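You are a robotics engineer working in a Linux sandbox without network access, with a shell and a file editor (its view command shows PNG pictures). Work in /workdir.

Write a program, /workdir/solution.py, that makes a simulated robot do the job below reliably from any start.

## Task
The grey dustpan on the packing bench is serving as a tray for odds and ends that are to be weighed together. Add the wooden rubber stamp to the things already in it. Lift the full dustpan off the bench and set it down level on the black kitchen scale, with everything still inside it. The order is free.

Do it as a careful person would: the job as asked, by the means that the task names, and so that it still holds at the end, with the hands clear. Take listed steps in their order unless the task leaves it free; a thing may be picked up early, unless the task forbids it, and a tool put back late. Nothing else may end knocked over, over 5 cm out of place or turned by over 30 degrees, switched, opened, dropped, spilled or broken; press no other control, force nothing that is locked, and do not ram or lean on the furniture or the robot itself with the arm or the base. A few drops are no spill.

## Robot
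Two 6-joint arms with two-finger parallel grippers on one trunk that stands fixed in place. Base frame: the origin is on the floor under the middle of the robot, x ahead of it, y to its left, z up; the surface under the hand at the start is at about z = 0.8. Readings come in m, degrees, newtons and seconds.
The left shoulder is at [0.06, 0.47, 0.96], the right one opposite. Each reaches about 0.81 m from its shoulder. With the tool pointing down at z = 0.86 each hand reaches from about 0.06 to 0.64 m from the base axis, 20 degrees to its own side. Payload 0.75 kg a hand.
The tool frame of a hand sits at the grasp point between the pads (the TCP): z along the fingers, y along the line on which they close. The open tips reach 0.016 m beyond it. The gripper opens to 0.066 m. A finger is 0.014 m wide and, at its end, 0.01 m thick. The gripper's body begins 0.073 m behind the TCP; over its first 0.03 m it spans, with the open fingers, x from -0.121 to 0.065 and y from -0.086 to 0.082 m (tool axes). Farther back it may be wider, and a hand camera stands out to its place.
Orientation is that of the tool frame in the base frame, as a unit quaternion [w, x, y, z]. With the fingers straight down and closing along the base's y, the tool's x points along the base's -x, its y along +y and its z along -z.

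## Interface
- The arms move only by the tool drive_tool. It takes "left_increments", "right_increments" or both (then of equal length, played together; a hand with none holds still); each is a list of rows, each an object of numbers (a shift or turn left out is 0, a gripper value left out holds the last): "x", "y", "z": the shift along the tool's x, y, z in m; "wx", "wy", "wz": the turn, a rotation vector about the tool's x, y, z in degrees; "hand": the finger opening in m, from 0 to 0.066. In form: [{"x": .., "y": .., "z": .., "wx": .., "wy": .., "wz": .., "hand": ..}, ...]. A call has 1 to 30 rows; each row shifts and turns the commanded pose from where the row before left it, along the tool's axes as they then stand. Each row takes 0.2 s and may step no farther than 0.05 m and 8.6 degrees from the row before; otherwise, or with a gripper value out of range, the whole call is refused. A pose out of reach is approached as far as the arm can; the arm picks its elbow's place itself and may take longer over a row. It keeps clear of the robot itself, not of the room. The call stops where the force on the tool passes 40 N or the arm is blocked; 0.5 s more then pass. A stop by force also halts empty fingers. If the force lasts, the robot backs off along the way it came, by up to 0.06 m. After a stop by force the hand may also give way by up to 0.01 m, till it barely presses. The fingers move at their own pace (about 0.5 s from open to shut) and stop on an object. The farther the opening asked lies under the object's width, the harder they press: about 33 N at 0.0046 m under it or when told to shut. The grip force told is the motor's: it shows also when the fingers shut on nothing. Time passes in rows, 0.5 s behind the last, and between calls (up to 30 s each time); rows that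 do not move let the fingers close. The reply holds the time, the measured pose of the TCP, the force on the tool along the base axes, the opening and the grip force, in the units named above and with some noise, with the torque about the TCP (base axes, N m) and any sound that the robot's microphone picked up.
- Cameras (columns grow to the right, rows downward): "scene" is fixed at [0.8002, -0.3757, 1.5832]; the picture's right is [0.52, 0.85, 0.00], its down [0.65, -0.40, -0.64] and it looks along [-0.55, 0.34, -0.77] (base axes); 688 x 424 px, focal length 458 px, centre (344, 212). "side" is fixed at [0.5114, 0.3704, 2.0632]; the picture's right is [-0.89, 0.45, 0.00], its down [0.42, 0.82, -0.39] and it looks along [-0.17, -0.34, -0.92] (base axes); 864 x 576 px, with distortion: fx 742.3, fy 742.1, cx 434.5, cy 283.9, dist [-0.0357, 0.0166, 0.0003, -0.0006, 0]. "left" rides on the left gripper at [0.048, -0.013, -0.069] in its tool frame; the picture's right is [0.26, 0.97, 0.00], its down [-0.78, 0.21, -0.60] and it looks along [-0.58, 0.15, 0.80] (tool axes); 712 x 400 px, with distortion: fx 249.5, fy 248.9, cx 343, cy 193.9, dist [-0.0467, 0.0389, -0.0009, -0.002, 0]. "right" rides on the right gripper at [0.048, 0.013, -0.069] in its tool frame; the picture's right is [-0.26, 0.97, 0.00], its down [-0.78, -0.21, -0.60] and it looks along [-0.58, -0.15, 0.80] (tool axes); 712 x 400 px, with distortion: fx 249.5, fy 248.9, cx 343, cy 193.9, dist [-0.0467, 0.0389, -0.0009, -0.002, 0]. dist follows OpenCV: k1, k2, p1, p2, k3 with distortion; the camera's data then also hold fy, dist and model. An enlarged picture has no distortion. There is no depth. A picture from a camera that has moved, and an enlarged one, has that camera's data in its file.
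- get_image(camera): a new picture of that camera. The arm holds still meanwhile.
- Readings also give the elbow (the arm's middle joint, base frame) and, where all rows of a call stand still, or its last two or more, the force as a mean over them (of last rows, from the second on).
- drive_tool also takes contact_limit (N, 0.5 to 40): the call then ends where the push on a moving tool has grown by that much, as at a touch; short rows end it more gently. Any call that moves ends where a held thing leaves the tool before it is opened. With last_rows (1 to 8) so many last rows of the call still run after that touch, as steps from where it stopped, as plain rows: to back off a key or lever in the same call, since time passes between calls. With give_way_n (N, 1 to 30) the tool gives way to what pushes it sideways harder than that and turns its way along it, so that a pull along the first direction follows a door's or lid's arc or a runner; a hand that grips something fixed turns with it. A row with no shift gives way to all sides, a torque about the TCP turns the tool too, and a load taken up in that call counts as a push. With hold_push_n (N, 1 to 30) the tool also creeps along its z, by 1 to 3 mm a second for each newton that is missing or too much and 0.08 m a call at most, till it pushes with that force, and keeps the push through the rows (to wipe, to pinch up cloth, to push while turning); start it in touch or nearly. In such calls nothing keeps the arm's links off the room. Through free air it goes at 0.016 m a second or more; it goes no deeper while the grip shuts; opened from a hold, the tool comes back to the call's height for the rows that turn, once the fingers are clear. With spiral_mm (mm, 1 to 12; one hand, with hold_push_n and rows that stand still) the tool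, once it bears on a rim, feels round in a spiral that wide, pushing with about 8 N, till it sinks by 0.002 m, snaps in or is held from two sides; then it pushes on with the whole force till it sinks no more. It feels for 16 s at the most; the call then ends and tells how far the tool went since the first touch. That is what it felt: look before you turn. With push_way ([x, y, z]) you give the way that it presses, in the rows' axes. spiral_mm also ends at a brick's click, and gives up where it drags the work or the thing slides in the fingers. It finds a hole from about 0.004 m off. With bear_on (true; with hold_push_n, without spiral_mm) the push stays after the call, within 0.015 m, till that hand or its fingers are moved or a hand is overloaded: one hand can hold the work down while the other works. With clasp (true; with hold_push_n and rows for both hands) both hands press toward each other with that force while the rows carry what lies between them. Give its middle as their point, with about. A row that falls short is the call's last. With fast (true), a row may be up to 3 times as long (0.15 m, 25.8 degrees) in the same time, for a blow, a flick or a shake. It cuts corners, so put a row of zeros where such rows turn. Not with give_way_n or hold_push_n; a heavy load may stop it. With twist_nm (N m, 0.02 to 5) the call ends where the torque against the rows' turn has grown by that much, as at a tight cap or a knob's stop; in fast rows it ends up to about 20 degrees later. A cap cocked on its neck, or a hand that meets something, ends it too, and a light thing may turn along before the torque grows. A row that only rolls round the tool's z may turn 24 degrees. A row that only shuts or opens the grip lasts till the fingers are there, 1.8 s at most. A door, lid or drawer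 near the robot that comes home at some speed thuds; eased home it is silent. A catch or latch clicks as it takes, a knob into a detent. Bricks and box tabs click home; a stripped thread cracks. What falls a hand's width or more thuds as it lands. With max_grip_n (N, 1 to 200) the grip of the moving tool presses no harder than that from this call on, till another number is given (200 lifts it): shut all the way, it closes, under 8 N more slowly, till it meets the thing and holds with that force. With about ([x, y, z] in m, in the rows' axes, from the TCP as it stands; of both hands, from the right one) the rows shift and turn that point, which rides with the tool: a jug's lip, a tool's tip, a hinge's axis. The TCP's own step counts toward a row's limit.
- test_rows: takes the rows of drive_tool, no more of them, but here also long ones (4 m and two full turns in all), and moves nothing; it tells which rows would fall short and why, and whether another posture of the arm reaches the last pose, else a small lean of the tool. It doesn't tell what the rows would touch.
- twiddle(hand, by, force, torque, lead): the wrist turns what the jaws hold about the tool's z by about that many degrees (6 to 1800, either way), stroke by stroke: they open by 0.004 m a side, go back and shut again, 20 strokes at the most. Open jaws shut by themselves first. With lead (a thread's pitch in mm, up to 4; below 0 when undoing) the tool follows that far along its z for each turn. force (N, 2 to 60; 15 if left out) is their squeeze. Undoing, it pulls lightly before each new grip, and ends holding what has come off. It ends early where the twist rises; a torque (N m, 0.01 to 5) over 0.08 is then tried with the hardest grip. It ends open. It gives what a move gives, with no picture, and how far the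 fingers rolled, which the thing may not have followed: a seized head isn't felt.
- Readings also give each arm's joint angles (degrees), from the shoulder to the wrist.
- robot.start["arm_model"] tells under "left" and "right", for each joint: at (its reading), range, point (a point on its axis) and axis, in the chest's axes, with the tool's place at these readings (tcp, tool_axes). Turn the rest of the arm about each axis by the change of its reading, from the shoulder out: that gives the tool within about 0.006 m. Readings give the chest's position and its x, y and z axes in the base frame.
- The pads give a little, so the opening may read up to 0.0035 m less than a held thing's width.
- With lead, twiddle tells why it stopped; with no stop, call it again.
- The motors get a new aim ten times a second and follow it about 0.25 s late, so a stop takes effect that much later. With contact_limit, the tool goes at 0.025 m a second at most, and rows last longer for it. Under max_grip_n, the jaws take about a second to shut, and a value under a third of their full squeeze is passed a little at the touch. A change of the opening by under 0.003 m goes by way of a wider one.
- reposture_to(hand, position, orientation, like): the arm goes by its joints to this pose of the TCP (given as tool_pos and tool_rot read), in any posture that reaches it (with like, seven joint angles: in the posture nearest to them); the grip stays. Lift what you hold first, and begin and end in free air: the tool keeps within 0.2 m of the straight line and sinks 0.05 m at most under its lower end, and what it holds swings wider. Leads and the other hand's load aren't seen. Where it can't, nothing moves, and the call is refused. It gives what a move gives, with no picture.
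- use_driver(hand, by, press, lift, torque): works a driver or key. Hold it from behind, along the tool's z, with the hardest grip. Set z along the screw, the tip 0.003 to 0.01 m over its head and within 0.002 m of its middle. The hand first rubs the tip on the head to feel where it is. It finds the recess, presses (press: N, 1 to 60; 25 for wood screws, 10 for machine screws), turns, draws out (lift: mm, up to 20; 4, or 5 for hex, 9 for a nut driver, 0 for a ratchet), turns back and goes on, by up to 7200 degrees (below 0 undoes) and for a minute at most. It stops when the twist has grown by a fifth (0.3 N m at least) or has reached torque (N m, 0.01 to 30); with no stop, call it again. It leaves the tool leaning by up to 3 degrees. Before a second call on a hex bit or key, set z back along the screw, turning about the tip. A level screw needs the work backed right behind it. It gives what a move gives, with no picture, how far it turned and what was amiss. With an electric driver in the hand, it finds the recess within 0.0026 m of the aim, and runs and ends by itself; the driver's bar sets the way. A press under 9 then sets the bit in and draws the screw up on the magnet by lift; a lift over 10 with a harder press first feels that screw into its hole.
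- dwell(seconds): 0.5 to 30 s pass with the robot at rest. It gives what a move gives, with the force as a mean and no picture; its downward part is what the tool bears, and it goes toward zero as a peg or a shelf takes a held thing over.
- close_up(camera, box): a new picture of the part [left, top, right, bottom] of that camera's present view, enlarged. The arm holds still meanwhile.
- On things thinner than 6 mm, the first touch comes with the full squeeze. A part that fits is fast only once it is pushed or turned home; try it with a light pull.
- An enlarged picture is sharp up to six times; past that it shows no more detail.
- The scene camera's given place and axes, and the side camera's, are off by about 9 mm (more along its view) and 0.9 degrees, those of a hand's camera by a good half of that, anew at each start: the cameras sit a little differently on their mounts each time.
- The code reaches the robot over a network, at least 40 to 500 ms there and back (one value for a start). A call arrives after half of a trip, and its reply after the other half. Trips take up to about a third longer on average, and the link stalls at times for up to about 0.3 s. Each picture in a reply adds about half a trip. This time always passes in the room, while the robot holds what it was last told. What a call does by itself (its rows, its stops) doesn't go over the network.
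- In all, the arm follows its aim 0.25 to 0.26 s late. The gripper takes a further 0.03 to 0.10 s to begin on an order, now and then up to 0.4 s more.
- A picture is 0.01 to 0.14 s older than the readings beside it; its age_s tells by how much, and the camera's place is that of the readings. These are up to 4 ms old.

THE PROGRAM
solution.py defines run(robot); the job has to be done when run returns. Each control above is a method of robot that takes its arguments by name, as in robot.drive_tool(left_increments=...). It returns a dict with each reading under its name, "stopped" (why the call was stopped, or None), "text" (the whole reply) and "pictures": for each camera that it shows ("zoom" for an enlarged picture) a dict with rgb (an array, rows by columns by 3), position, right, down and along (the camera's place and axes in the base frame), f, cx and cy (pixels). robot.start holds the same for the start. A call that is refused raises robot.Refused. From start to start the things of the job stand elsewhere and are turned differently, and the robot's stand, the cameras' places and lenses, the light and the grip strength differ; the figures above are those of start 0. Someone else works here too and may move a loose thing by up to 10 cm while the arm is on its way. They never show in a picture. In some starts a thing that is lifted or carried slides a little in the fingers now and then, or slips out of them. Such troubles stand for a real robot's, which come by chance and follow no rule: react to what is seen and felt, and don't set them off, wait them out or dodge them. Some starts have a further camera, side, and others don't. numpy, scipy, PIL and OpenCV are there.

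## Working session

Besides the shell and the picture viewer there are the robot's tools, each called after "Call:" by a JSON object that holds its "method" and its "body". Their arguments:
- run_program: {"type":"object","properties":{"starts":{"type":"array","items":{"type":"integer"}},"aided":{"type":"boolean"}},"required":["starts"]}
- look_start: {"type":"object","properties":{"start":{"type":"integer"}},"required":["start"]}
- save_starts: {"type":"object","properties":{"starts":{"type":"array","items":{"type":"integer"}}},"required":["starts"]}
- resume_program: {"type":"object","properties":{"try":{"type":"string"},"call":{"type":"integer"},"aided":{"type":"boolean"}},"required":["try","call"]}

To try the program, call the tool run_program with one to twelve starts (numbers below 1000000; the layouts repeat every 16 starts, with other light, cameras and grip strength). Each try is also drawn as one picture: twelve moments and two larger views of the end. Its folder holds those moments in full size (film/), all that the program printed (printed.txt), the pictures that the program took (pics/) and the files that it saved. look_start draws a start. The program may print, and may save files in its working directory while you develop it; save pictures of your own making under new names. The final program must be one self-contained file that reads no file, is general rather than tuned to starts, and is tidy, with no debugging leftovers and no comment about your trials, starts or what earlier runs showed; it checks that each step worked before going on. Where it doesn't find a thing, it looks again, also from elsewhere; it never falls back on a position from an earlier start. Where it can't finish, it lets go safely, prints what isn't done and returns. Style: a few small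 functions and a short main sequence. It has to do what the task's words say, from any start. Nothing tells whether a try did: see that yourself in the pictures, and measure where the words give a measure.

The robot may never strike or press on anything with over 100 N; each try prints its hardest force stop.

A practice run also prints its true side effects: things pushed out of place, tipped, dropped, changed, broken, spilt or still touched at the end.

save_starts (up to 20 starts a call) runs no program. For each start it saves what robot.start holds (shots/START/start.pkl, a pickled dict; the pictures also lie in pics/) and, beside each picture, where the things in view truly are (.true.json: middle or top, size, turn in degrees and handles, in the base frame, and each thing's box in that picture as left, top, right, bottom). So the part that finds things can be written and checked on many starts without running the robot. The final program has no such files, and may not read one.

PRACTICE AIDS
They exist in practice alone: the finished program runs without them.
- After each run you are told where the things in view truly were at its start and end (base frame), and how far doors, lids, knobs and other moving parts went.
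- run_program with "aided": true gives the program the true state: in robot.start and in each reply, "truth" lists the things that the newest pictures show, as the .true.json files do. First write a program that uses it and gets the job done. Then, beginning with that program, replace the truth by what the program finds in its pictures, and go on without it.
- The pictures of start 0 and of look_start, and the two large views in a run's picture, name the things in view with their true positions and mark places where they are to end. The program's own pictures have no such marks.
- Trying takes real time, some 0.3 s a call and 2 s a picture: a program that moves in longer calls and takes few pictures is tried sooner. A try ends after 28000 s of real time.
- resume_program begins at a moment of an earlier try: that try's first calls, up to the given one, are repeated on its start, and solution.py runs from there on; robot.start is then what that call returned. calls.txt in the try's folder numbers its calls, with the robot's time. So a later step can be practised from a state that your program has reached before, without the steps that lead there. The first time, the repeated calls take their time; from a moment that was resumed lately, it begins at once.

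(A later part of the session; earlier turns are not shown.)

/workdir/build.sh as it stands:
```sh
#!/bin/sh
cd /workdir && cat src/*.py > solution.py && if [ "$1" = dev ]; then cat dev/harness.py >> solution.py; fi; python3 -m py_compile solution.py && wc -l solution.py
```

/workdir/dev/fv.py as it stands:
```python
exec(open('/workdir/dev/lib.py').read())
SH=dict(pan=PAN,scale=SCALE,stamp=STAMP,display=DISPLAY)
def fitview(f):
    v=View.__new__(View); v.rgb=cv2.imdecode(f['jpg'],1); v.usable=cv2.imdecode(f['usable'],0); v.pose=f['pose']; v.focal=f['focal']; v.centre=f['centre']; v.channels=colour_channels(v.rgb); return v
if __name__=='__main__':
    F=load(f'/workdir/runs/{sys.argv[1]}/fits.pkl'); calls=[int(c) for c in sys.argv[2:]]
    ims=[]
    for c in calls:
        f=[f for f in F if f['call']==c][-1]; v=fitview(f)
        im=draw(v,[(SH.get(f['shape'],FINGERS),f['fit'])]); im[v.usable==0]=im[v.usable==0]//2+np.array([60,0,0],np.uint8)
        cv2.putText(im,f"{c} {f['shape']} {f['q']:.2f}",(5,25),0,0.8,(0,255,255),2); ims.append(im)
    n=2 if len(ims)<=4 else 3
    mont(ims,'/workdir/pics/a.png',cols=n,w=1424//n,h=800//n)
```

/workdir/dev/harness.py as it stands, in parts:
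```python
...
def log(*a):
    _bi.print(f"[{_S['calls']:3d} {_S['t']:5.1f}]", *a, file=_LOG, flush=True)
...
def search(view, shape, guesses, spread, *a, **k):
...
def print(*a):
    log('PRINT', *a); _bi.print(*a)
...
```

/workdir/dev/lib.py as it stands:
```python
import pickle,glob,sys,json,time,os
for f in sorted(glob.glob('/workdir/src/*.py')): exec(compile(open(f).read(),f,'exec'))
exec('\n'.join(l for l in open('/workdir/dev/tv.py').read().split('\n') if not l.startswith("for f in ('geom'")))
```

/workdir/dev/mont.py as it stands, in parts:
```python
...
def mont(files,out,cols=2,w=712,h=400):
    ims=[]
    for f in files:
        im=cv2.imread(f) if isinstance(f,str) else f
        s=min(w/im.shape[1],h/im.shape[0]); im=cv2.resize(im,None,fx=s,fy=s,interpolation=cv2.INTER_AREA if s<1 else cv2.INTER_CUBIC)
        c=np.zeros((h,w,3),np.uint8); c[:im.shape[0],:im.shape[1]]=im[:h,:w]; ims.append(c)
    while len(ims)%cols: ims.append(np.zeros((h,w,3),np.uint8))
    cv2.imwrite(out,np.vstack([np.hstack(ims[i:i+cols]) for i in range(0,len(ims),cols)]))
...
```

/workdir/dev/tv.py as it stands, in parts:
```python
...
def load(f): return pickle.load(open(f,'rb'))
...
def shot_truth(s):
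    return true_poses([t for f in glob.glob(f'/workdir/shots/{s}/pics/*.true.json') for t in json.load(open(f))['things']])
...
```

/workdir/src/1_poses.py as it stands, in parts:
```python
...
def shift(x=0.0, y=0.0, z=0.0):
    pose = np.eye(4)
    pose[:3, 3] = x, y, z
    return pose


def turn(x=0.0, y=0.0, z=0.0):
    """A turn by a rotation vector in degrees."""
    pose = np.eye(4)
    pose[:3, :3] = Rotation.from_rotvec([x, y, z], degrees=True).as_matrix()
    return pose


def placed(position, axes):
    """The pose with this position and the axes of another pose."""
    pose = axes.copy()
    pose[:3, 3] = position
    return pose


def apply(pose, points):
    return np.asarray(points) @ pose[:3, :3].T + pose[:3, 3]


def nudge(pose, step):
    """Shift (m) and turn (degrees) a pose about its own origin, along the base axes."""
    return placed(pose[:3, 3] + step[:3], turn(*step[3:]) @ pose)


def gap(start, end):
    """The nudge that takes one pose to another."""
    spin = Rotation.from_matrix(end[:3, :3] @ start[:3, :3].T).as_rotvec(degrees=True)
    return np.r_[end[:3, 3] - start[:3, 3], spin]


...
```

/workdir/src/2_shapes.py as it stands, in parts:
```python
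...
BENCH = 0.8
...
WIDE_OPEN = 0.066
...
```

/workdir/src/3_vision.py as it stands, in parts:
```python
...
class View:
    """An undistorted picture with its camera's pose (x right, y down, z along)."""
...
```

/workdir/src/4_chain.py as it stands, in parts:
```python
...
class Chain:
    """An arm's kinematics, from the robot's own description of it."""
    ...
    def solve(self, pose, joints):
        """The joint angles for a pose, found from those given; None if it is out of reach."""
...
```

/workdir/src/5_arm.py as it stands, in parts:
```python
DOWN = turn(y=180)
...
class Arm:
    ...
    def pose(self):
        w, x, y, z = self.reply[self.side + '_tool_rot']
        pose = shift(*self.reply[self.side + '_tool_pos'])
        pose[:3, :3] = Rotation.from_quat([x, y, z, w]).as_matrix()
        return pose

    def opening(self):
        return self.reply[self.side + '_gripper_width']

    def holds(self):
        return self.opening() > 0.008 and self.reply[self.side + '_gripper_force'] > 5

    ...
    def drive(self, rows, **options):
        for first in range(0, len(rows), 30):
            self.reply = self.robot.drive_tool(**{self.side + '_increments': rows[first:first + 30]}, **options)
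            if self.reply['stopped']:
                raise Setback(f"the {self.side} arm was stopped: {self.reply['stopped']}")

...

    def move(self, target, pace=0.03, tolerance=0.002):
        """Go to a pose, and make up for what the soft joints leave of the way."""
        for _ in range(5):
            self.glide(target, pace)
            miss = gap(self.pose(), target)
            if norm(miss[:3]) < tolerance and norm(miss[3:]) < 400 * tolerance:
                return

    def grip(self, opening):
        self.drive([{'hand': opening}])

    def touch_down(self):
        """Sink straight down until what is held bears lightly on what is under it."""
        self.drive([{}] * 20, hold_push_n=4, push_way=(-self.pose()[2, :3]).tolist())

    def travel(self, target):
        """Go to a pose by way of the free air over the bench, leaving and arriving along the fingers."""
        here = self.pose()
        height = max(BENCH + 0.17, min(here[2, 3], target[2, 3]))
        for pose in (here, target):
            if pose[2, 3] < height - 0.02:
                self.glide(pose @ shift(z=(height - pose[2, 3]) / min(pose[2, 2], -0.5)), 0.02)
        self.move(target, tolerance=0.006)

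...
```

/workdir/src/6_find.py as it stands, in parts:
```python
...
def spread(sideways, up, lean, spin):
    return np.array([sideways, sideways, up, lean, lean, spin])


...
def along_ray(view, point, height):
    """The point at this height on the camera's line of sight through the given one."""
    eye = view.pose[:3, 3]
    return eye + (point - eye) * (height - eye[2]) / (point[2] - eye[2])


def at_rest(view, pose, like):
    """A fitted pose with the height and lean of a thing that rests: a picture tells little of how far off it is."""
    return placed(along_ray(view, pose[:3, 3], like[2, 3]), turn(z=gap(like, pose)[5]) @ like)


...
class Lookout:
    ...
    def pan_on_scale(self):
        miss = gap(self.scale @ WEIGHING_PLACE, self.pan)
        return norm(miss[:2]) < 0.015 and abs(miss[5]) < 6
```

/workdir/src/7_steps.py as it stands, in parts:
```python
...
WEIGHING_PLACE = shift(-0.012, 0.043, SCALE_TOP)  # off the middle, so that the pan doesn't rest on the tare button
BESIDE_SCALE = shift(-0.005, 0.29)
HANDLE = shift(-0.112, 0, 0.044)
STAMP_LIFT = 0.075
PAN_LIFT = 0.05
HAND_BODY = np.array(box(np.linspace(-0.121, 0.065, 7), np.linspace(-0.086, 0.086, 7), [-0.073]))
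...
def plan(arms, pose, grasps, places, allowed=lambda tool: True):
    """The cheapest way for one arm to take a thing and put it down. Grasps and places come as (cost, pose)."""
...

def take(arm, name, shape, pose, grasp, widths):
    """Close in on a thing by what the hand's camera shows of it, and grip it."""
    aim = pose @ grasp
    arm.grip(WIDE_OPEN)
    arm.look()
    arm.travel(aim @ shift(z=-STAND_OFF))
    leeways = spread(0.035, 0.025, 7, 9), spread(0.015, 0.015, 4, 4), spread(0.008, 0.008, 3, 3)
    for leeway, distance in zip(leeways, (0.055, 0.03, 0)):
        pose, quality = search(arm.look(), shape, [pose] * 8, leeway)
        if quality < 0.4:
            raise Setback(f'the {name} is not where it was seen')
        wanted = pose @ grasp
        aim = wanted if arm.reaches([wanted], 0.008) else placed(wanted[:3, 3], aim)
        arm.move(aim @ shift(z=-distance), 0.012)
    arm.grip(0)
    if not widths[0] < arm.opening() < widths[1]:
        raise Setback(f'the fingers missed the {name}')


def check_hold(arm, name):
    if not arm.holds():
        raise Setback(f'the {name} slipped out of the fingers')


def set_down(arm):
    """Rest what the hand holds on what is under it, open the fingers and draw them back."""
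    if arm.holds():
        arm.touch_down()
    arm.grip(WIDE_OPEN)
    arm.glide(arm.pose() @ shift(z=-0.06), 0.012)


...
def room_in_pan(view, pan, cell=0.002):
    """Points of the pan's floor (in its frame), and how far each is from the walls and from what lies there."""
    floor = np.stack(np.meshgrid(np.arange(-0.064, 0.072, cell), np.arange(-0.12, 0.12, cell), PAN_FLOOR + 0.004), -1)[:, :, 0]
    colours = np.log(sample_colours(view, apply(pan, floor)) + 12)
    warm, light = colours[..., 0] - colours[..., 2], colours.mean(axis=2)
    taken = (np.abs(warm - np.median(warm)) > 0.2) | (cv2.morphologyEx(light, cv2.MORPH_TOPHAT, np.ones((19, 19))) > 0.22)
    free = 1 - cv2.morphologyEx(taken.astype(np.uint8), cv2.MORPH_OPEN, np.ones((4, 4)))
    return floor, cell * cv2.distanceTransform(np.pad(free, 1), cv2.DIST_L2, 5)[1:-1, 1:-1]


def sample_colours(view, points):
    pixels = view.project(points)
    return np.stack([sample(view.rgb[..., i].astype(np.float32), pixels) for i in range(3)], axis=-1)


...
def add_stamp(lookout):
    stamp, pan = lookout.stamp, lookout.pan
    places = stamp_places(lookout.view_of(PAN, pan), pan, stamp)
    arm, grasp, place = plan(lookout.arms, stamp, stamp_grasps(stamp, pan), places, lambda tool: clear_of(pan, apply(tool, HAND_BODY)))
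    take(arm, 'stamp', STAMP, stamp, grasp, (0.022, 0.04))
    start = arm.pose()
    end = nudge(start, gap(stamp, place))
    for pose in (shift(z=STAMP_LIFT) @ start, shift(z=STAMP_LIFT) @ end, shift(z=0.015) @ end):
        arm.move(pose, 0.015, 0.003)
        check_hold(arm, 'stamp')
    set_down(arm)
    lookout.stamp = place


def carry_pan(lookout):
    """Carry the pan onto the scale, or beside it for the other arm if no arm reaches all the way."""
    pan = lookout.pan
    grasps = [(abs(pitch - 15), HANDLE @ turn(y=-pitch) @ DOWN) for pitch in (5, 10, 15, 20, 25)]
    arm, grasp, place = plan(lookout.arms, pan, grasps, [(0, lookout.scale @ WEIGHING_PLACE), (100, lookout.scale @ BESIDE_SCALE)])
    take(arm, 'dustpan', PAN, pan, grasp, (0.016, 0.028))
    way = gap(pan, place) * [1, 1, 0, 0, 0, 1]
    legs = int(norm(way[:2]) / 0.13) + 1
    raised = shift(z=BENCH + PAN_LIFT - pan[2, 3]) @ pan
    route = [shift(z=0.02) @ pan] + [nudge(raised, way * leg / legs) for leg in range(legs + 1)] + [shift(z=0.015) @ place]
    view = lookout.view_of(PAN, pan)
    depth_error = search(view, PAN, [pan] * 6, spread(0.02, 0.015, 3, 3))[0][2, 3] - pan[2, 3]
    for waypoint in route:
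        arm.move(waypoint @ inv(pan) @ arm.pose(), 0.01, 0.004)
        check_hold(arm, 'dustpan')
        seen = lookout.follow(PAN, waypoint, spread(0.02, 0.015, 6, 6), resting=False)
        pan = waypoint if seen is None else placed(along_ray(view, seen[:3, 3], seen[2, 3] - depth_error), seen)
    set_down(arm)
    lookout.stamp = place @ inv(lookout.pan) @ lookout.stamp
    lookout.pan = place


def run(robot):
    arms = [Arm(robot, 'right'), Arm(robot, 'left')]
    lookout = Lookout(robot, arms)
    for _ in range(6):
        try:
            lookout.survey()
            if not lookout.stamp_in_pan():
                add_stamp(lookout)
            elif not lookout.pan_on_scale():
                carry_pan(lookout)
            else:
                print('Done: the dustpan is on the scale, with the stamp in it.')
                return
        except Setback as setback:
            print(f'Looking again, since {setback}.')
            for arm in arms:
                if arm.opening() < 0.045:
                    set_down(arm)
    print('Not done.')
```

View /workdir/runs/007_start11/film.png

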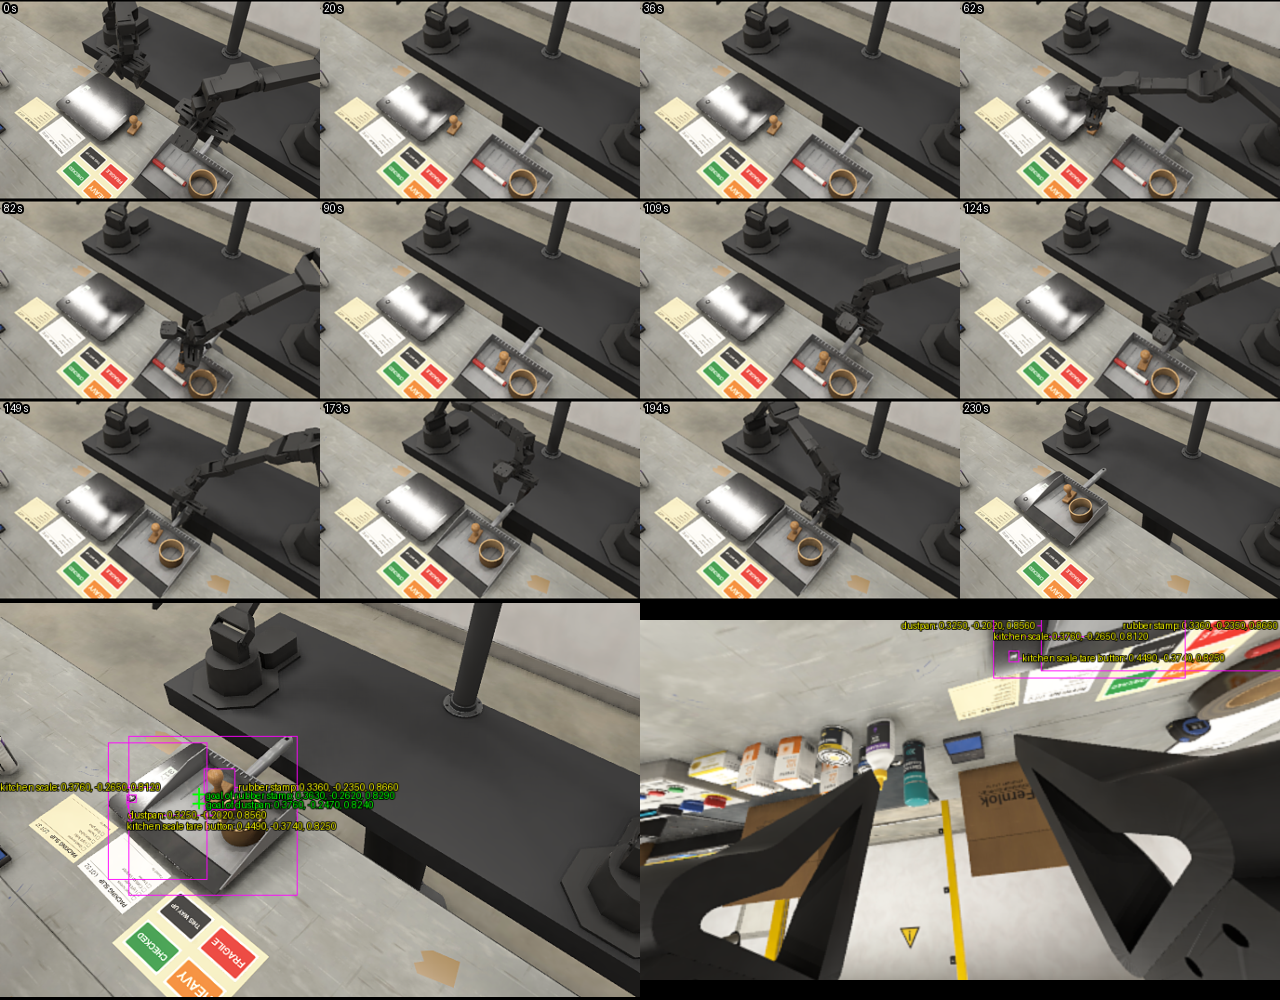

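```bash
cd /workdir && for s in 4 10; do echo == $s; grep -n "grip 0 \|fit pan scene\|STOP\|PRINT\|plan" runs/007_start$s/log.txt | sed -n '4,24p' | cut -c1-190 | sed 's/ [0-9.]*s TRUE/ T/'; done; python3 dev/fv.py 007_start11 56 60 63 66 68 71; grep -h "dustpan\|w=0.00" runs/003_start0/printed.txt runs/003_start0/log.txt 2>/dev/null| cut -c1-200 | tail -22
```

```text
== 4
11:[  9   6.2] plan left tool (448 10 861 | -5.9 -14.2 -44.7) -> (430 151 865 | -15.7 -9.1 -119.2) place (430 151 865 | 0.0 0.0 83.8) 0.7s
24:[ 27  64.5] left grip 0 moved=[ 0.4 -0.6 -0.6  0.   0.   0. ] w=0.0299 g=28.9 F=[-15.4, 17.8, -0.1]
32:[ 43  93.7]   fit pan scene q=0.73 (452 188 797 | 0.6 0.7 0.4) d[-2  1 -3  1  1  0] T top[0.45, 0.187, 0.805] yaw 0.0 tilt 0 z[0.8, 0.864] h[0.293, 0.187, 0.849]
35:[ 45  93.7] plan left tool (342 186 844 | 0.0 -15.0 0.4) -> (315 39 844 | 0.0 -15.0 0.3) place (427 40 800 | 0.0 0.0 0.3) 0.0s
48:[ 57 119.8] left grip 0 moved=[ 0.6  1.4 -1.6  0.3  0.1 -0.1] w=0.0218 g=30.0 F=[-2.8, 3.8, 5.1]
49:[ 58 119.8]   fit pan scene q=0.72 (453 188 799 | 0.1 1.1 0.3) d[-1  2 -1  0  1  0] T top[0.45, 0.189, 0.805] yaw 0.0 tilt 0 z[0.8, 0.864] h[0.293, 0.19, 0.849]
51:[ 62 124.8]   fit pan scene q=0.72 (451 191 812 | -0.3 5.2 1.4) d[-3  5 -8  0  5  1] T top[0.448, 0.192, 0.817] yaw 0.0 tilt 5 z[0.8, 0.893] h[0.295, 0.19, 0.873]
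52:[ 64 128.6] STOPPED stopped in row 2 (left hand): the held thing left the tool; the commanded pose is now the measured one
53:[ 64 128.6] PRINT Looking again, since the left arm was stopped: stopped in row 2 (left hand): the held thing left the tool; the commanded pose is now the measured one.
56:[ 69 135.8]   fit pan scene q=0.74 (446 184 797 | 0.3 0.3 -0.2) d[-7 -3 -3  0  0 -1] T top[0.443, 0.183, 0.805] yaw -1.0 tilt 0 z[0.8, 0.864] h[0.287, 0.185, 0.849]
59:[ 71 135.8] plan left tool (336 183 844 | -0.0 -15.0 -0.2) -> (316 39 844 | 0.0 -15.0 0.3) place (428 40 800 | 0.0 0.0 0.3) 0.0s
72:[ 83 162.1] left grip 0 moved=[ 0.4  0.3 -0.5  0.  -0.3  0. ] w=0.0222 g=28.7 F=[1.1, -1.9, 9.0]
73:[ 84 162.1]   fit pan scene q=0.72 (446 184 798 | 0.2 1.0 -0.2) d[-2  2 -2  0  1  0] T top[0.443, 0.184, 0.805] yaw -1.0 tilt 0 z[0.8, 0.864] h[0.287, 0.186, 0.849]
75:[ 88 166.9]   fit pan scene q=0.73 (443 185 813 | -1.6 5.6 1.0) d[-5  3 -7 -2  6  1] T top[0.439, 0.186, 0.817] yaw 0.0 tilt 5 z[0.8, 0.895] h[0.287, 0.187, 0.875]
77:[ 90 169.5]   fit pan scene q=0.67 (445 178 839 | -1.3 6.9 -0.2) d[ -3  -5 -11  -1   7   0] T top[0.44, 0.18, 0.841] yaw -1.0 tilt 7 z[0.82, 0.924] h[0.289, 0.183, 0.903]
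79:[ 93 174.0]   fit pan scene q=0.73 (426 108 828 | -1.7 9.3 -0.1) d[-12  -4 -22  -2   9   0] T top[0.421, 0.109, 0.831] yaw -1.0 tilt 11 z[0.8, 0.929] h[0.275, 0.112, 0.904]
81:[ 95 177.4]   fit pan scene q=0.74 (420 39 837 | 1.2 5.6 0.2) d[ -8  -1 -13   1   6   0] T top[0.418, 0.039, 0.845] yaw -1.0 tilt 4 z[0.828, 0.921] h[0.264, 0.04, 0.9]
83:[ 98 181.5]   fit pan scene q=0.73 (426 37 810 | -0.3 1.3 -0.4) d[-2 -3 -5  0  1 -1] T top[0.422, 0.037, 0.819] yaw -1.0 tilt 1 z[0.81, 0.88] h[0.265, 0.041, 0.86]
88:[105 197.6]   fit pan scene q=0.78 (425 36 795 | -0.4 1.5 -1.0) d[-3 -4 -5  0  2 -1] T top[0.423, 0.035, 0.805] yaw -2.0 tilt 0 z[0.8, 0.864] h[0.266, 0.04, 0.849]
91:[107 197.6] plan right tool (316 36 844 | -0.1 -15.0 -0.9) -> (310 -208 868 | 0.0 -15.0 0.3) place (422 -207 824 | 0.0 0.0 0.3) 0.0s
104:[123 229.4] right grip 0 moved=[-0.8 -0.1 -1.2  0.   0.1 -0.1] w=0.0221 g=28.9 F=[4.2, 11.0, 2.0]
== 10
11:[  9   6.0] plan right tool (476 -160 861 | 5.2 -9.1 59.8) -> (381 8 865 | 1.3 -9.9 15.0) place (381 8 865 | 0.0 0.0 95.6) 0.6s
24:[ 21  51.5] right grip 0 moved=[-0.1 -0.4 -0.5 -0.  -0.   0.3] w=0.0296 g=31.1 F=[0.6, 0.5, 5.4]
32:[ 36  75.8]   fit pan scene q=0.79 (401 86 813 | -0.9 1.5 1.0) d[ 3  3 13 -1  1  0] T top[0.4, 0.087, 0.805] yaw 0.0 tilt 0 z[0.8, 0.864] h[0.243, 0.087, 0.849]
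35:[ 38  75.8] plan left tool (286 81 844 | 0.2 -25.0 1.0) -> (252 -80 844 | 0.3 -25.0 1.5) place (364 -77 800 | 0.0 0.0 1.5) 0.0s
48:[ 53 103.1] left grip 0 moved=[ 0.   0.1 -0.1  0.   0.   0. ] w=0.0219 g=31.1 F=[-1.6, 3.0, 3.5]
49:[ 54 103.1]   fit pan scene q=0.73 (401 86 812 | -1.1 1.6 1.2) d[ 3  3 12 -1  2  0] T top[0.4, 0.087, 0.805] yaw 0.0 tilt 0 z[0.8, 0.864] h[0.243, 0.087, 0.849]
51:[ 58 107.5]   fit pan scene q=0.73 (397 88 825 | -1.0 4.7 2.0) d[-2  6  5 -1  5  1] T top[0.396, 0.089, 0.816] yaw 1.0 tilt 4 z[0.8, 0.892] h[0.243, 0.087, 0.872]
53:[ 60 109.8]   fit pan scene q=0.71 (400 83 855 | -0.8 3.3 0.3) d[ 1  1  5 -1  3 -1] T top[0.398, 0.085, 0.848] yaw -1.0 tilt 2 z[0.837, 0.915] h[0.243, 0.087, 0.898]
55:[ 64 115.1]   fit pan scene q=0.68 (377 3 847 | 0.0 8.2 1.6) d[-4  0 -3  0  8  0] T top[0.375, 0.006, 0.839] yaw 0.0 tilt 8 z[0.814, 0.928] h[0.226, 0.004, 0.905]
56:[ 65 118.9] STOPPED stopped in row 8 (left hand): the held thing left the tool; the commanded pose is now the measured one
57:[ 65 118.9] PRINT Looking again, since the left arm was stopped: stopped in row 8 (left hand): the held thing left the tool; the commanded pose is now the measured one.
60:[ 71 128.4]   fit pan scene q=0.33 (368 60 815 | 0.1 1.6 2.4) d[-30 -23  15   0   2   1] T top[0.368, -0.018, 0.805] yaw 2.0 tilt 0 z[0.8, 0.864] h[0.211, -0.023, 0.849]
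61:[ 72 128.4]   fit pan scene q=0.82 (371 -21 813 | -0.7 0.7 2.8) T top[0.368, -0.018, 0.805] yaw 2.0 tilt 0 z[0.8, 0.864] h[0.211, -0.023, 0.849]
62:[ 72 128.4]   fit pan scene q=0.82 (371 -20 814 | -0.6 1.4 2.6) d[0 0 1 0 1 0] T top[0.368, -0.018, 0.805] yaw 2.0 tilt 0 z[0.8, 0.864] h[0.211, -0.023, 0.849]
63:[ 73 128.4]   fit pan scene q=0.82 (371 -20 814 | -0.4 1.3 2.6) d[ 4  6 14  0  1  0] T top[0.368, -0.018, 0.805] yaw 2.0 tilt 0 z[0.8, 0.864] h[0.211, -0.023, 0.849]
68:[ 77 128.4] plan right tool (255 -31 844 | 0.3 -15.0 2.6) -> (252 -327 868 | 0.2 -15.0 1.4) place (364 -324 824 | 0.0 0.0 1.4) 0.0s
81:[ 91 171.4] right grip 0 moved=[ 0.1 -0.5 -1.4  0.1 -0.   0.1] w=0.0219 g=31.3 F=[-1.4, -0.4, 5.3]
82:[ 92 171.4]   fit pan scene q=0.77 (371 -20 814 | -0.4 1.4 2.6) d[ 4  5 14  0  1  0] T top[0.368, -0.018, 0.805] yaw 2.0 tilt 0 z[0.8, 0.864] h[0.211, -0.024, 0.849]
84:[ 96 176.2]   fit pan scene q=0.74 (367 -23 825 | -1.3 5.2 1.9) d[ 0  3  5 -1  5 -1] T top[0.364, -0.021, 0.816] yaw 1.0 tilt 4 z[0.8, 0.89] h[0.211, -0.023, 0.87]
86:[ 99 179.6]   fit pan scene q=0.75 (362 -17 850 | 1.6 9.2 2.6) d[-5  9  0  1  9  0] T top[0.357, -0.017, 0.834] yaw 2.0 tilt 10 z[0.805, 0.929] h[0.21, -0.023, 0.904]
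88:[101 183.7]   fit pan scene q=0.71 (368 -124 851 | -1.7 4.8 2.5) d[ 2  1  1 -2  5  0] T top[0.362, -0.122, 0.84] yaw 1.0 tilt 6 z[0.819, 0.921] h[0.211, -0.124, 0.899]
       dustpan [0.357, 0.136, 0.849] yaw 2.0 tilt 2 [0.809, 0.889] [[0.238, 0.132, 0.869]]
       dustpan [0.357, 0.134, 0.869] yaw 2.0 tilt 2 [0.828, 0.909] [[0.239, 0.131, 0.889]]
       dustpan [0.358, 0.133, 0.871] yaw 2.0 tilt 3 [0.83, 0.912] [[0.24, 0.13, 0.891]]
       dustpan [0.359, 0.132, 0.874] yaw 2.0 tilt 3 [0.833, 0.915] [[0.24, 0.129, 0.894]]
       dustpan [0.359, 0.132, 0.882] yaw 2.0 tilt 6 [0.829, 0.935] [[0.239, 0.128, 0.888]]
       dustpan [0.358, 0.131, 0.887] yaw 2.0 tilt 4 [0.845, 0.928] [[0.239, 0.128, 0.905]]
       dustpan [0.361, 0.129, 0.837] yaw 3.0 tilt 2 [0.8, 0.873] [[0.243, 0.123, 0.854]]
       dustpan [0.361, 0.128, 0.832] yaw 3.0 tilt 0 [0.8, 0.864] [[0.243, 0.122, 0.849]]
       dustpan [0.361, 0.128, 0.832] yaw 3.0 tilt 0 [0.8, 0.864] [[0.243, 0.122, 0.849]]
t=44.4 right p=[0.3781 0.0161 0.821 ] rv=[ -0.1 -25.1   0.2] F=[1.7, 0.8, 2.9] T=[-0.19, -0.03, -0.1] w=0.0029 g=34.2 stop=None pics=[]
       dustpan [0.372, 0.134, 0.838] yaw -3.0 tilt 3 [0.8, 0.875] [[0.253, 0.139, 0.855]]
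t=45.9 right p=[0.3769 0.0108 0.8212] rv=[ -2.1 -24.6   1.5] F=[-0.6, -3.2, -7.6] T=[0.02, -0.61, 0.34] w=0.0028 g=33.5 stop=None pics=[]
       dustpan [0.367, 0.13, 0.833] yaw -1.0 tilt 0 [0.8, 0.866] [[0.249, 0.132, 0.85]]
t=47.4 right p=[0.3737 0.0082 0.8277] rv=[ -3.2 -23.5   1.2] F=[0.6, -0.6, -12.3] T=[-0.03, -0.1, 0.21] w=0.0028 g=32.9 stop=None pics=[]
       dustpan [0.366, 0.127, 0.838] yaw -2.0 tilt 1 [0.801, 0.874] [[0.248, 0.132, 0.857]]
t=48.8 right p=[0.3738 0.0093 0.8467] rv=[ -3.2 -23.4   1. ] F=[-0.6, -0.2, -12.6] T=[-0.06, -0.15, 0.16] w=0.0028 g=32.9 stop=None pics=[]
       dustpan [0.366, 0.128, 0.856] yaw -2.0 tilt 1 [0.82, 0.893] [[0.248, 0.132, 0.876]]
t=59.7 right p=[0.375  0.0111 0.8527] rv=[ -2.8 -23.8   0.9] F=[3.8, 7.0, -9.7] T=[-0.2, -0.05, 0.05] w=0.0028 g=33.5 stop=None pics=[]
       dustpan [0.367, 0.13, 0.864] yaw -2.0 tilt 1 [0.829, 0.899] [[0.249, 0.134, 0.883]]
t=62.7 right p=[0.3771 0.0145 0.8214] rv=[ -0.5 -24.8   0.5] F=[1.8, 4.8, 2.9] T=[-0.74, 0.28, -0.22] w=0.0028 g=33.7 stop=None pics=[]
       dustpan [0.37, 0.133, 0.837] yaw -2.0 tilt 2 [0.8, 0.874] [[0.251, 0.137, 0.854]]
       dustpan [0.37, 0.134, 0.832] yaw -2.0 tilt 0 [0.8, 0.864] [[0.251, 0.139, 0.849]]
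```

View /workdir/pics/a.png

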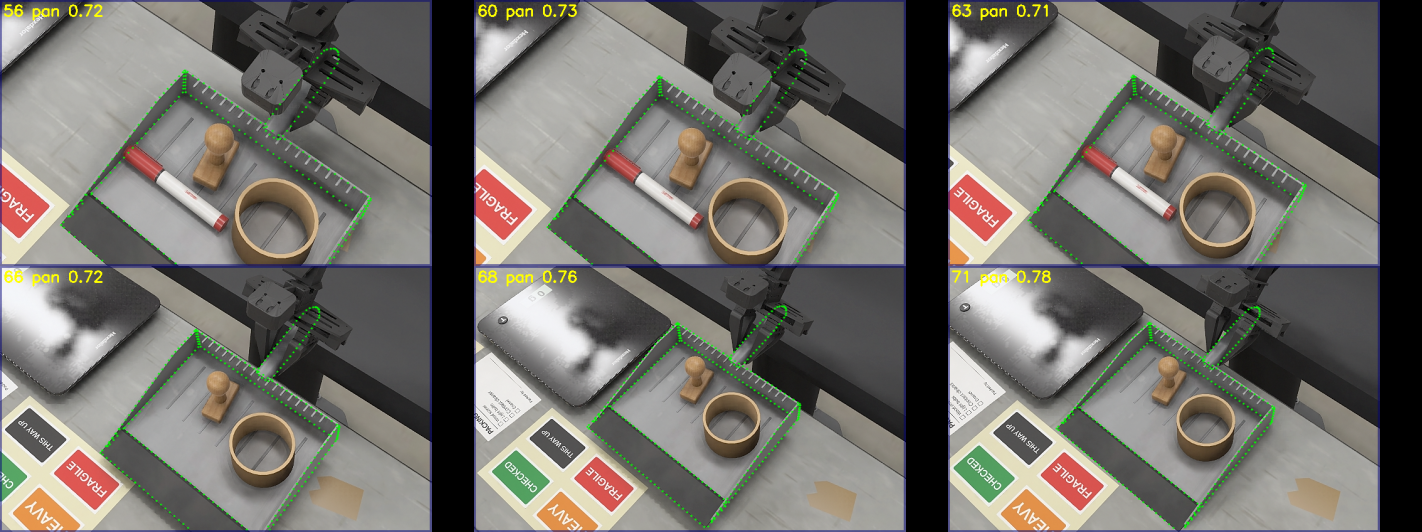

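```bash
cd /workdir
cat > dev/mv.py <<'E'
exec(open('/workdir/dev/lib.py').read())
np.set_printoptions(precision=1,suppress=True,linewidth=200)
for run in sys.argv[1:]:
    J,st=load(f'/workdir/runs/{run}/moves.pkl'); ch={s:Chain(st,s) for s in('left','right')}
    i=0
    while i<len(J):
        j=i
        while j+1<len(J) and 'target' in J[i] and 'target' in J[j+1] and np.allclose(J[j+1]['target'],J[i]['target']): j+=1
        if j-i>=3:
            print(run,J[i]['side'],J[i]['call'],'w',J[i]['w'])
            for m in J[i:j+1]:
                qc=ch[m['side']].solve(m['cmd'],m['q'])
                print('   miss',gap(m['target'],m['pose'])*[1e3,1e3,1e3,1,1,1],'dq',m['q']-m['q0'],'lead',None if qc is None else qc-m['q'])
        i=j+1
E
python3 dev/mv.py 007_start11 007_start4 007_start10 | head -60; grep -h "after touch\|touch moved" runs/007_*/log.txt | cut -c1-150; grep -h "fit other" runs/007_start11/log.txt | head -8
```

```text
007_start11 left 25 w 0.0299
   miss [-1.6 -1.9  7.4 -1.5 -0.1 -0.4] dq [-16.8 -42.5  69.7   7.7 -28.2 -19.6] lead [-0.2 -1.4  0.3  0.4 -0.2 -0.2]
   miss [ 1.   1.1  6.9 -0.9 -0.7 -0. ] dq [-0.1 -0.1  0.2 -1.2 -0.1  0.7] lead [ 0.1 -0.3 -0.1  0.   0.1  0.4]
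   miss [ 0.6  1.8  6.6 -0.8 -0.5  0.5] dq [ 0.   0.   0.  -0.2  0.2  0.8] lead [ 0.5  0.8 -0.4 -0.2  0.3  0.2]
   miss [-1.   1.1 -0.7  0.3 -0.  -0.1] dq [ 0.4  1.   0.  -0.5  0.1  0.1] lead [ 0.3  0.8 -0.7  0.1  0.3 -0.1]
007_start4 left 19 w 0.066
   miss [-0.8  1.1  6.6 -0.2 -0.1 -0.2] dq [-0.3  0.8  1.1  0.  -1.9 -0.4] lead [-0.   0.3  0.6  0.2 -0.6  0.2]
   miss [-0.6  2.  -3.   0.5  0.3  0.4] dq [ 0.   0.9  0.  -0.3 -0.3  0.5] lead [ 0.   0.3  0.3  0.4 -0.5 -0.1]
   miss [ 0.   0.1 -3.1  0.1  0.1 -0.2] dq [ 0.   0.2 -0.3  0.2 -0.2 -0.4] lead [ 0.  -0.   0.3  0.4 -0.5 -0.1]
   miss [ 0.1 -0.1 -3.   0.1  0.1 -0.2] dq [0. 0. 0. 0. 0. 0.] lead [ 0.1 -0.3  0.2  0.3 -0.3  0.1]
   miss [ 0.2 -0.3 -2.9  0.1  0.2  0.3] dq [0.  0.  0.  0.  0.  0.5] lead [ 0.1 -0.7  0.3  0.2 -0.3 -0.2]
007_start4 left 28 w 0.0299
   miss [ -1.4   0.9 -27.9   1.9   1.8  -0.1] dq [ 0.1 -0.1 -9.3 -0.2 12.   0.7] lead [-0.  -2.5  0.1  0.3 -0.2 -0.3]
   miss [ 0.6 -1.1  5.4 -0.6 -0.4 -0. ] dq [ 0.  -3.1 -0.2  0.  -0.1  0. ] lead [-0.  -2.2  0.5  0.2 -0.2 -0.3]
   miss [-0.2 -0.2  4.8 -0.2 -0.3 -0.1] dq [ 0.  -0.1  0.2 -0.1  0.3  0. ] lead [-0.  -1.7  0.6  0.2 -0.4 -0.2]
   miss [ 0.1 -0.4  5.  -0.3 -0.3 -0.1] dq [ 0.   0.   0.   0.  -0.1  0. ] lead [-0.1 -1.3  0.6  0.3 -0.4 -0.2]
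   miss [ 0.1 -0.3  5.  -0.2 -0.3 -0.1] dq [0. 0. 0. 0. 0. 0.] lead [-0.1 -0.9  0.8  0.2 -0.6 -0. ]
007_start4 right 118 w 0.0659
   miss [-0.5 -3.2 -4.2 -0.5  0.2 -0.2] dq [-0.7  2.6  1.3 -0.3 -3.  -0.1] lead [-0.   0.6 -0.1  0.  -0.3 -0.1]
   miss [ 0.6 -2.1 -3.8 -0.4  0.1 -0.1] dq [ 0.   0.2 -0.4 -0.1  0.1 -0.2] lead [ 0.1  0.4 -0.4  0.1 -0.2 -0.1]
   miss [ 0.9  1.7  1.9  0.  -0.   0.2] dq [ 0.1  0.1 -1.3  0.1  0.7 -0.3] lead [ 0.1  0.   0.5  0.1 -0.7  0.1]
   miss [ 1.2  1.6 -0.7  0.1 -0.3  0.2] dq [ 0.   0.   0.6 -0.2 -0.8  0.3] lead [ 0.1 -0.2  0.9  0.2 -0.5  0.2]
   miss [ 0.4 -0.1 -2.9 -0.1 -0.   0.2] dq [0.  0.  0.4 0.  0.  0. ] lead [ 0.1 -0.6  0.9  0.4 -0.4  0.2]
007_start4 right 131 w 0.022
   miss [-1.   2.1  6.8  0.6 -0.6  0. ] dq [ -1.9 -22.4  40.7 -13.7 -18.6  11.2] lead [-0.1 -1.7  0.3 -0.4 -0.6  0.2]
   miss [ 0.4  0.6  6.1  0.5 -0.8  0.3] dq [-0.2 -0.1  0.4 -0.4 -0.5  0. ] lead [-0.3 -0.8  0.1  0.3 -0.5 -0.3]
   miss [ 0.4 -0.5  5.2  0.3 -0.2  0.7] dq [-0.2 -0.1  0.   0.6  0.  -1.1] lead [-0.3  0.1 -0.2  0.5 -0.4  0.4]
   miss [ 0.6 -0.8  5.   0.2 -0.1  0.6] dq [-0.1  0.1  0.   0.3  0.   0. ] lead [-0.1  0.9 -0.5  0.3 -0.2  1.1]
   miss [ 1.4 -1.2  1.4  0.1 -0.2 -0.1] dq [ 0.   0.5 -0.1 -0.4  0.   0.9] lead [ 0.   1.2 -0.7  0.6 -0.1  1.1]
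007_start4 right 156 w 0.0654
   miss [ 1.9  7.6  4.7  0.9 -0.4  0.2] dq [-0.4  3.8  2.4  0.2 -7.6  5.7] lead [ 0.   1.2 -0.1 -0.2  0.1  0.5]
   miss [ 1.2  2.7  0.3  0.4  0.  -0.2] dq [-0.3  0.   0.8 -0.1 -0.2  0.2] lead [-0.   0.9  0.4 -0.3  0.3  0.3]
   miss [-0.  -2.  -3.4 -0.5  0.  -0.3] dq [ 0.   0.   0.8 -0.5  0.   0.4] lead [-0.   0.6  0.  -0.1  0.5 -0.2]
   miss [-1.2 -3.1 -4.3 -0.9  0.4  0.1] dq [ 0.   0.   0.1  0.3  0.4 -0.7] lead [ 0.   0.3 -0.4  0.   0.2  0. ]
   miss [-1.2 -2.9 -4.1 -0.8  0.5  0.2] dq [0. 0. 0. 0. 0. 0.] lead [ 0.  -0.1 -0.9  0.2  0.1  0.2]
[ 30  66.5]    after touch  TRUE yaw 95.0 tilt 3 z[0.803, 0.884] h[0.382, 0.02, 0.866]
[ 30  66.5] right touch moved=[  3.2   3.2 -12.7   1.6  -1.2   0.1] w=0.0295 g=30.5 F=[10.2, 17.9, 8.7] 
[110 200.1]    after touch  TRUE top[0.365, -0.306, 0.831] yaw 2.0 tilt 2 z[0.82, 0.893] h[0.208, -0.31, 0.871]
[110 200.1] right touch moved=[  1.5   0.  -19.2  -0.8  -0.4   0.7] w=0.0217 g=30.7 F=[0.4, 1.3, 6.4] 
[142 247.2]    after touch  TRUE top[0.375, -0.306, 0.835] yaw -3.0 tilt 3 z[0.823, 0.905] h[0.221, -0.297, 0.887]
[142 247.2] right touch moved=[ 1.6  0.4 -6.5 -0.3 -0.8  0.7] w=0.0213 g=31.1 F=[-1.2, 1.6, 5.9] 
[ 32  81.6]    after touch  TRUE yaw 11.0 tilt 1 z[0.803, 0.882] h[0.372, 0.154, 0.864]
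[ 32  81.6] left touch moved=[  0.9  -1.4 -15.1  -0.6  -0.5   0.2] w=0.0299 g=31.2 F=[-0.2, 0.2, 9.7] 
[ 73 149.2]    after touch  TRUE top[0.374, 0.047, 0.805] yaw 0.0 tilt 0 z[0.8, 0.864] h[0.217, 0.047, 0.849]
[ 73 149.2] left touch moved=[-0.5 -1.1 -4.1 -0.3  0.2  0.2] w=0.0217 g=30.7 F=[-2.0, 3.1, 9.7] 
[111 218.5]    after touch  TRUE top[0.362, -0.202, 0.829] yaw 0.0 tilt 0 z[0.824, 0.888] h[0.206, -0.203, 0.873]
[111 218.5] right touch moved=[ 1.7  1.5 -8.9  0.3 -0.5  0.1] w=0.0216 g=31.5 F=[-1.3, 1.1, 8.2] 
[ 38  84.2]    after touch  TRUE yaw -96.0 tilt 5 z[0.803, 0.884] h[0.432, 0.153, 0.865]
[ 38  84.2] left touch moved=[ 2.5 -1.9 -8.6 -0.7 -0.6  0.1] w=0.0293 g=28.6 F=[-0.6, 1.8, 8.7] 
[100 188.1]    after touch  TRUE top[0.423, 0.035, 0.807] yaw -2.0 tilt 1 z[0.797, 0.869] h[0.265, 0.04, 0.847]
[100 188.1] left touch moved=[  1.1  -0.7 -12.9  -0.3  -0.7  -0.4] w=0.0217 g=28.9 F=[-2.0, 1.4, 7.6] 
[144 261.1]    after touch  TRUE top[0.41, -0.208, 0.834] yaw 0.0 tilt 3 z[0.819, 0.9] h[0.253, -0.207, 0.874]
[144 261.1] right touch moved=[ 0.2  0.6 -0.9  0.5 -0.4 -0.5] w=0.0220 g=29.3 F=[-0.2, -1.2, 5.3] 
[182 318.1]    after touch  TRUE top[0.412, -0.241, 0.832] yaw -2.0 tilt 1 z[0.822, 0.894] h[0.255, -0.234, 0.874]
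[182 318.1] right touch moved=[ 1.   0.6 -6.3  0.4 -0.1 -0.1] w=0.0214 g=29.4 F=[0.6, 1.3, 6.6] 
[ 12  39.5]   fit other left q=0.87  d[ 0  2 -3  0  1  0] 1.1s
[ 15  48.5]   fit other left q=0.88  d[ 2  2 -3  1  1 -1] 0.9s
[ 17  53.2]   fit other left q=0.87  d[ 2  2 -3  1  1  0] 1.2s
[ 19  57.8]   fit other left q=0.87  d[ 2  2 -3  0  1  0] 1.0s
[ 43  97.0]   fit other left q=0.88  d[ 0  2 -3  0  1 -1] 1.0s
[ 47 104.7]   fit other left q=0.87  d[-1  2 -3 -1  1  0] 0.9s
[ 50 109.5]   fit other left q=0.87  d[-1  2 -3 -1  1  0] 1.2s
[ 52 113.5]   fit other left q=0.87  d[-1  3 -3  0  1  0] 1.1s
```

```bash
cd /workdir && cat > dev/t9.py <<'E'
__name__='x'
exec(open('/workdir/dev/fv.py').read())
ims=[]
def show(v,pan):
    floor,room=room_in_pan(v,pan); c=sample_colours(v,apply(pan,floor)).astype(np.uint8)[:,:,::-1]
    r=np.clip(room/0.04*255,0,255).astype(np.uint8); r=np.dstack([r,r,np.where(room==0,160,r).astype(np.uint8)])
    ims.append(np.hstack([c,r]))
for run in ('007_start11','007_start4','007_start10','006_start0'):
    f=[f for f in load(f'runs/{run}/fits.pkl') if f['shape']=='pan'][2]; v=fitview(f); show(v,at_rest(v,f['fit'],shift(z=BENCH)))
for s in (1,2,3,5,6,7,8,9,12,13,14,15,16,18):
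    st=load(f'shots/{s}/start.pkl'); tp=shot_truth(s); v=View(st['pictures']['scene'])
    P,m=search(v,PAN,[tp['pan']]*3,[0.04,0.04,0.01,1.5,1.5,4]); show(v,at_rest(v,P,shift(z=BENCH)))
mont(ims,'pics/a.png',cols=6,w=236,h=208)
E
export OMP_NUM_THREADS=1 OPENBLAS_NUM_THREADS=1; python3 dev/t9.py
```

```text
(no output)
```

View /workdir/pics/a.png

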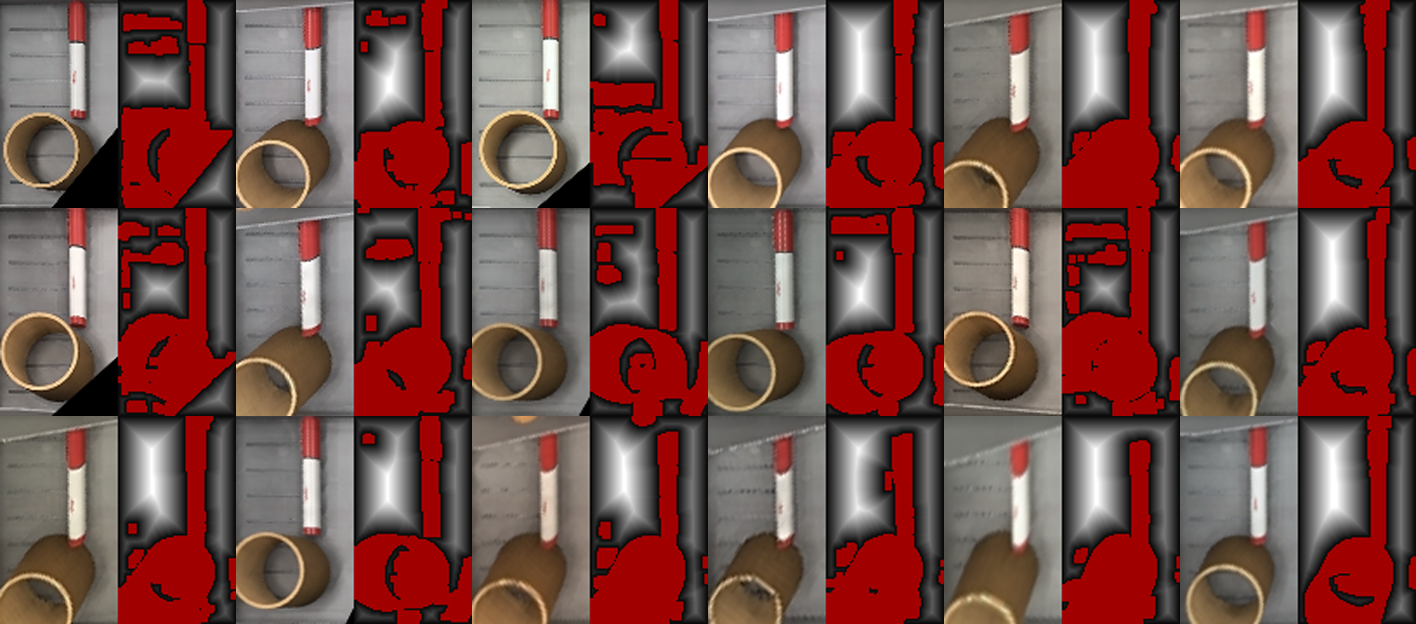

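```bash
cd /workdir && python3 - <<'E'
p='src/7_steps.py'; s=open(p).read()
s=s.replace("HANDLE = shift(-0.112, 0, 0.044)\n","WALL_GRIP = shift(-0.02, -0.1205, 0.025)  # abreast of the centre of mass; held by its handle, the full pan tips forward\n")
s=s.replace("BESIDE_SCALE = shift(-0.005, 0.29)\n","")
s=s.replace("PAN_LIFT = 0.05","PAN_LIFT = 0.046")
s=s.replace("def take(arm, name, shape, pose, grasp, widths):","def take(arm, name, shape, pose, grasp, opening, widths):")
s=s.replace('''        arm.move(aim @ shift(z=-distance), 0.012)
    arm.grip(0)''','''        if distance:
            arm.move(aim @ shift(z=-distance), 0.012)
    arm.grip(opening)
    arm.move(aim, 0.01, 0.003)
    arm.grip(0)''').replace("quality < 0.4:","quality < 0.45:")
s=s.replace("take(arm, 'stamp', STAMP, stamp, grasp, (0.022, 0.04))","take(arm, 'stamp', STAMP, stamp, grasp, WIDE_OPEN, (0.022, 0.04))")
s=s.replace('''def set_down(arm):''','''def set_down(arm, push, opening):''').replace("arm.touch_down()\n    arm.grip(WIDE_OPEN)","arm.touch_down(push)\n    arm.grip(opening)")
s=s.replace('''        arm.move(pose, 0.015, 0.003)
        check_hold(arm, 'stamp')
    set_down(arm)''','''        arm.move(pose, 0.015)
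        check_hold(arm, 'stamp')
    set_down(arm, 2, 0.06)''')
s=s.replace("np.arange(-0.12, 0.12, cell)","np.arange(-0.082, 0.12, cell)")
s=s.replace("colours = np.log(sample_colours(view, apply(pan, floor)) + 12)","colours = np.log(cv2.medianBlur(sample_colours(view, apply(pan, floor)).astype(np.uint8), 7) + 12.0)").replace("> 0.22)","> 0.25)")
s=s.replace('''    grasps = [(abs(pitch - 15), HANDLE @ turn(y=-pitch) @ DOWN) for pitch in (5, 10, 15, 20, 25)]
    arm, grasp, place = plan(lookout.arms, pan, grasps, [(0, lookout.scale @ WEIGHING_PLACE), (100, lookout.scale @ BESIDE_SCALE)])
    take(arm, 'dustpan', PAN, pan, grasp, (0.016, 0.028))
''','''    grasps = [(abs(pitch - 20), WALL_GRIP @ turn(y=-pitch) @ DOWN) for pitch in range(10, 36, 5)]
    places = [(0, lookout.scale @ WEIGHING_PLACE)] + [(400 * y, lookout.scale @ shift(0, y)) for y in np.arange(0.3, 0.42, 0.02)]
    arm, grasp, place = plan(lookout.arms, pan, grasps, places)
    take(arm, 'dustpan', PAN, pan, grasp, 0.028, (0.0015, 0.008))
''')
s=s.replace('''    depth_error = search(view, PAN, [pan] * 6, spread(0.02, 0.015, 3, 3))[0][2, 3] - pan[2, 3]
''','''    bias = gap(search(view, PAN, [pan] * 6, spread(0.02, 0.015, 6, 6))[0], pan) * [0, 0, 1, 1, 1, 0]
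''').replace("placed(along_ray(view, seen[:3, 3], seen[2, 3] - depth_error), seen)","placed(along_ray(view, seen[:3, 3], seen[2, 3] + bias[2]), nudge(seen, bias))")
s=s.replace("0.01, 0.004)\n        check_hold(arm, 'dustpan')","0.01)\n        check_hold(arm, 'dustpan')").replace("    set_down(arm)\n    lookout.stamp = place @","    set_down(arm, 4, 0.028)\n    lookout.stamp = place @")
s=s.replace("if arm.opening() < 0.045:\n                    set_down(arm)","if arm.pose()[2, 3] < BENCH + 0.2:\n                    set_down(arm, 3, min(arm.opening() + 0.026, WIDE_OPEN))")
open(p,'w').write(s)
p='src/5_arm.py'; s=open(p).read()
s=s.replace("self.opening() > 0.008 and","self.opening() > 0.0015 and")
s=s.replace("pace=0.03, tolerance=0.002)","pace=0.03, tolerance=0.005)").replace("for _ in range(5):","for _ in range(7):").replace("400 * tolerance","300 * tolerance").replace("tolerance=0.006","tolerance=0.008")
s=s.replace('''    def touch_down(self):
        """Sink straight down until what is held bears lightly on what is under it."""
        self.drive([{}] * 20, hold_push_n=4, push_way=(-self.pose()[2, :3]).tolist())
''','''    def touch_down(self, push):
        """Sink straight down until what is held bears with so many newtons on what is under it."""
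        for _ in range(4):
            height = self.pose()[2, 3]
            self.drive([{}] * 18, hold_push_n=push, push_way=(-self.pose()[2, :3]).tolist())
            if height - self.pose()[2, 3] < 0.02:
                return
''')
open(p,'w').write(s)
p='src/6_find.py'; s=open(p).read()
s=s.replace('''        miss = gap(self.scale @ WEIGHING_PLACE, self.pan)
        return norm(miss[:2]) < 0.015 and abs(miss[5]) < 6''','''        miss = gap(WEIGHING_PLACE, inv(self.scale) @ self.pan)
        return abs(miss[0]) < 0.025 and -0.011 < miss[1] < 0.022 and abs(miss[5]) < 8''')
open(p,'w').write(s)
E
./build.sh dev; export OMP_NUM_THREADS=1 OPENBLAS_NUM_THREADS=1; python3 dev/t9.py; grep -n "w=0.000" runs/00[23]*/printed.txt runs/00[234]*/log.txt 2>/dev/null | cut -c1-220 | head -3
```

```text
875 solution.py
```

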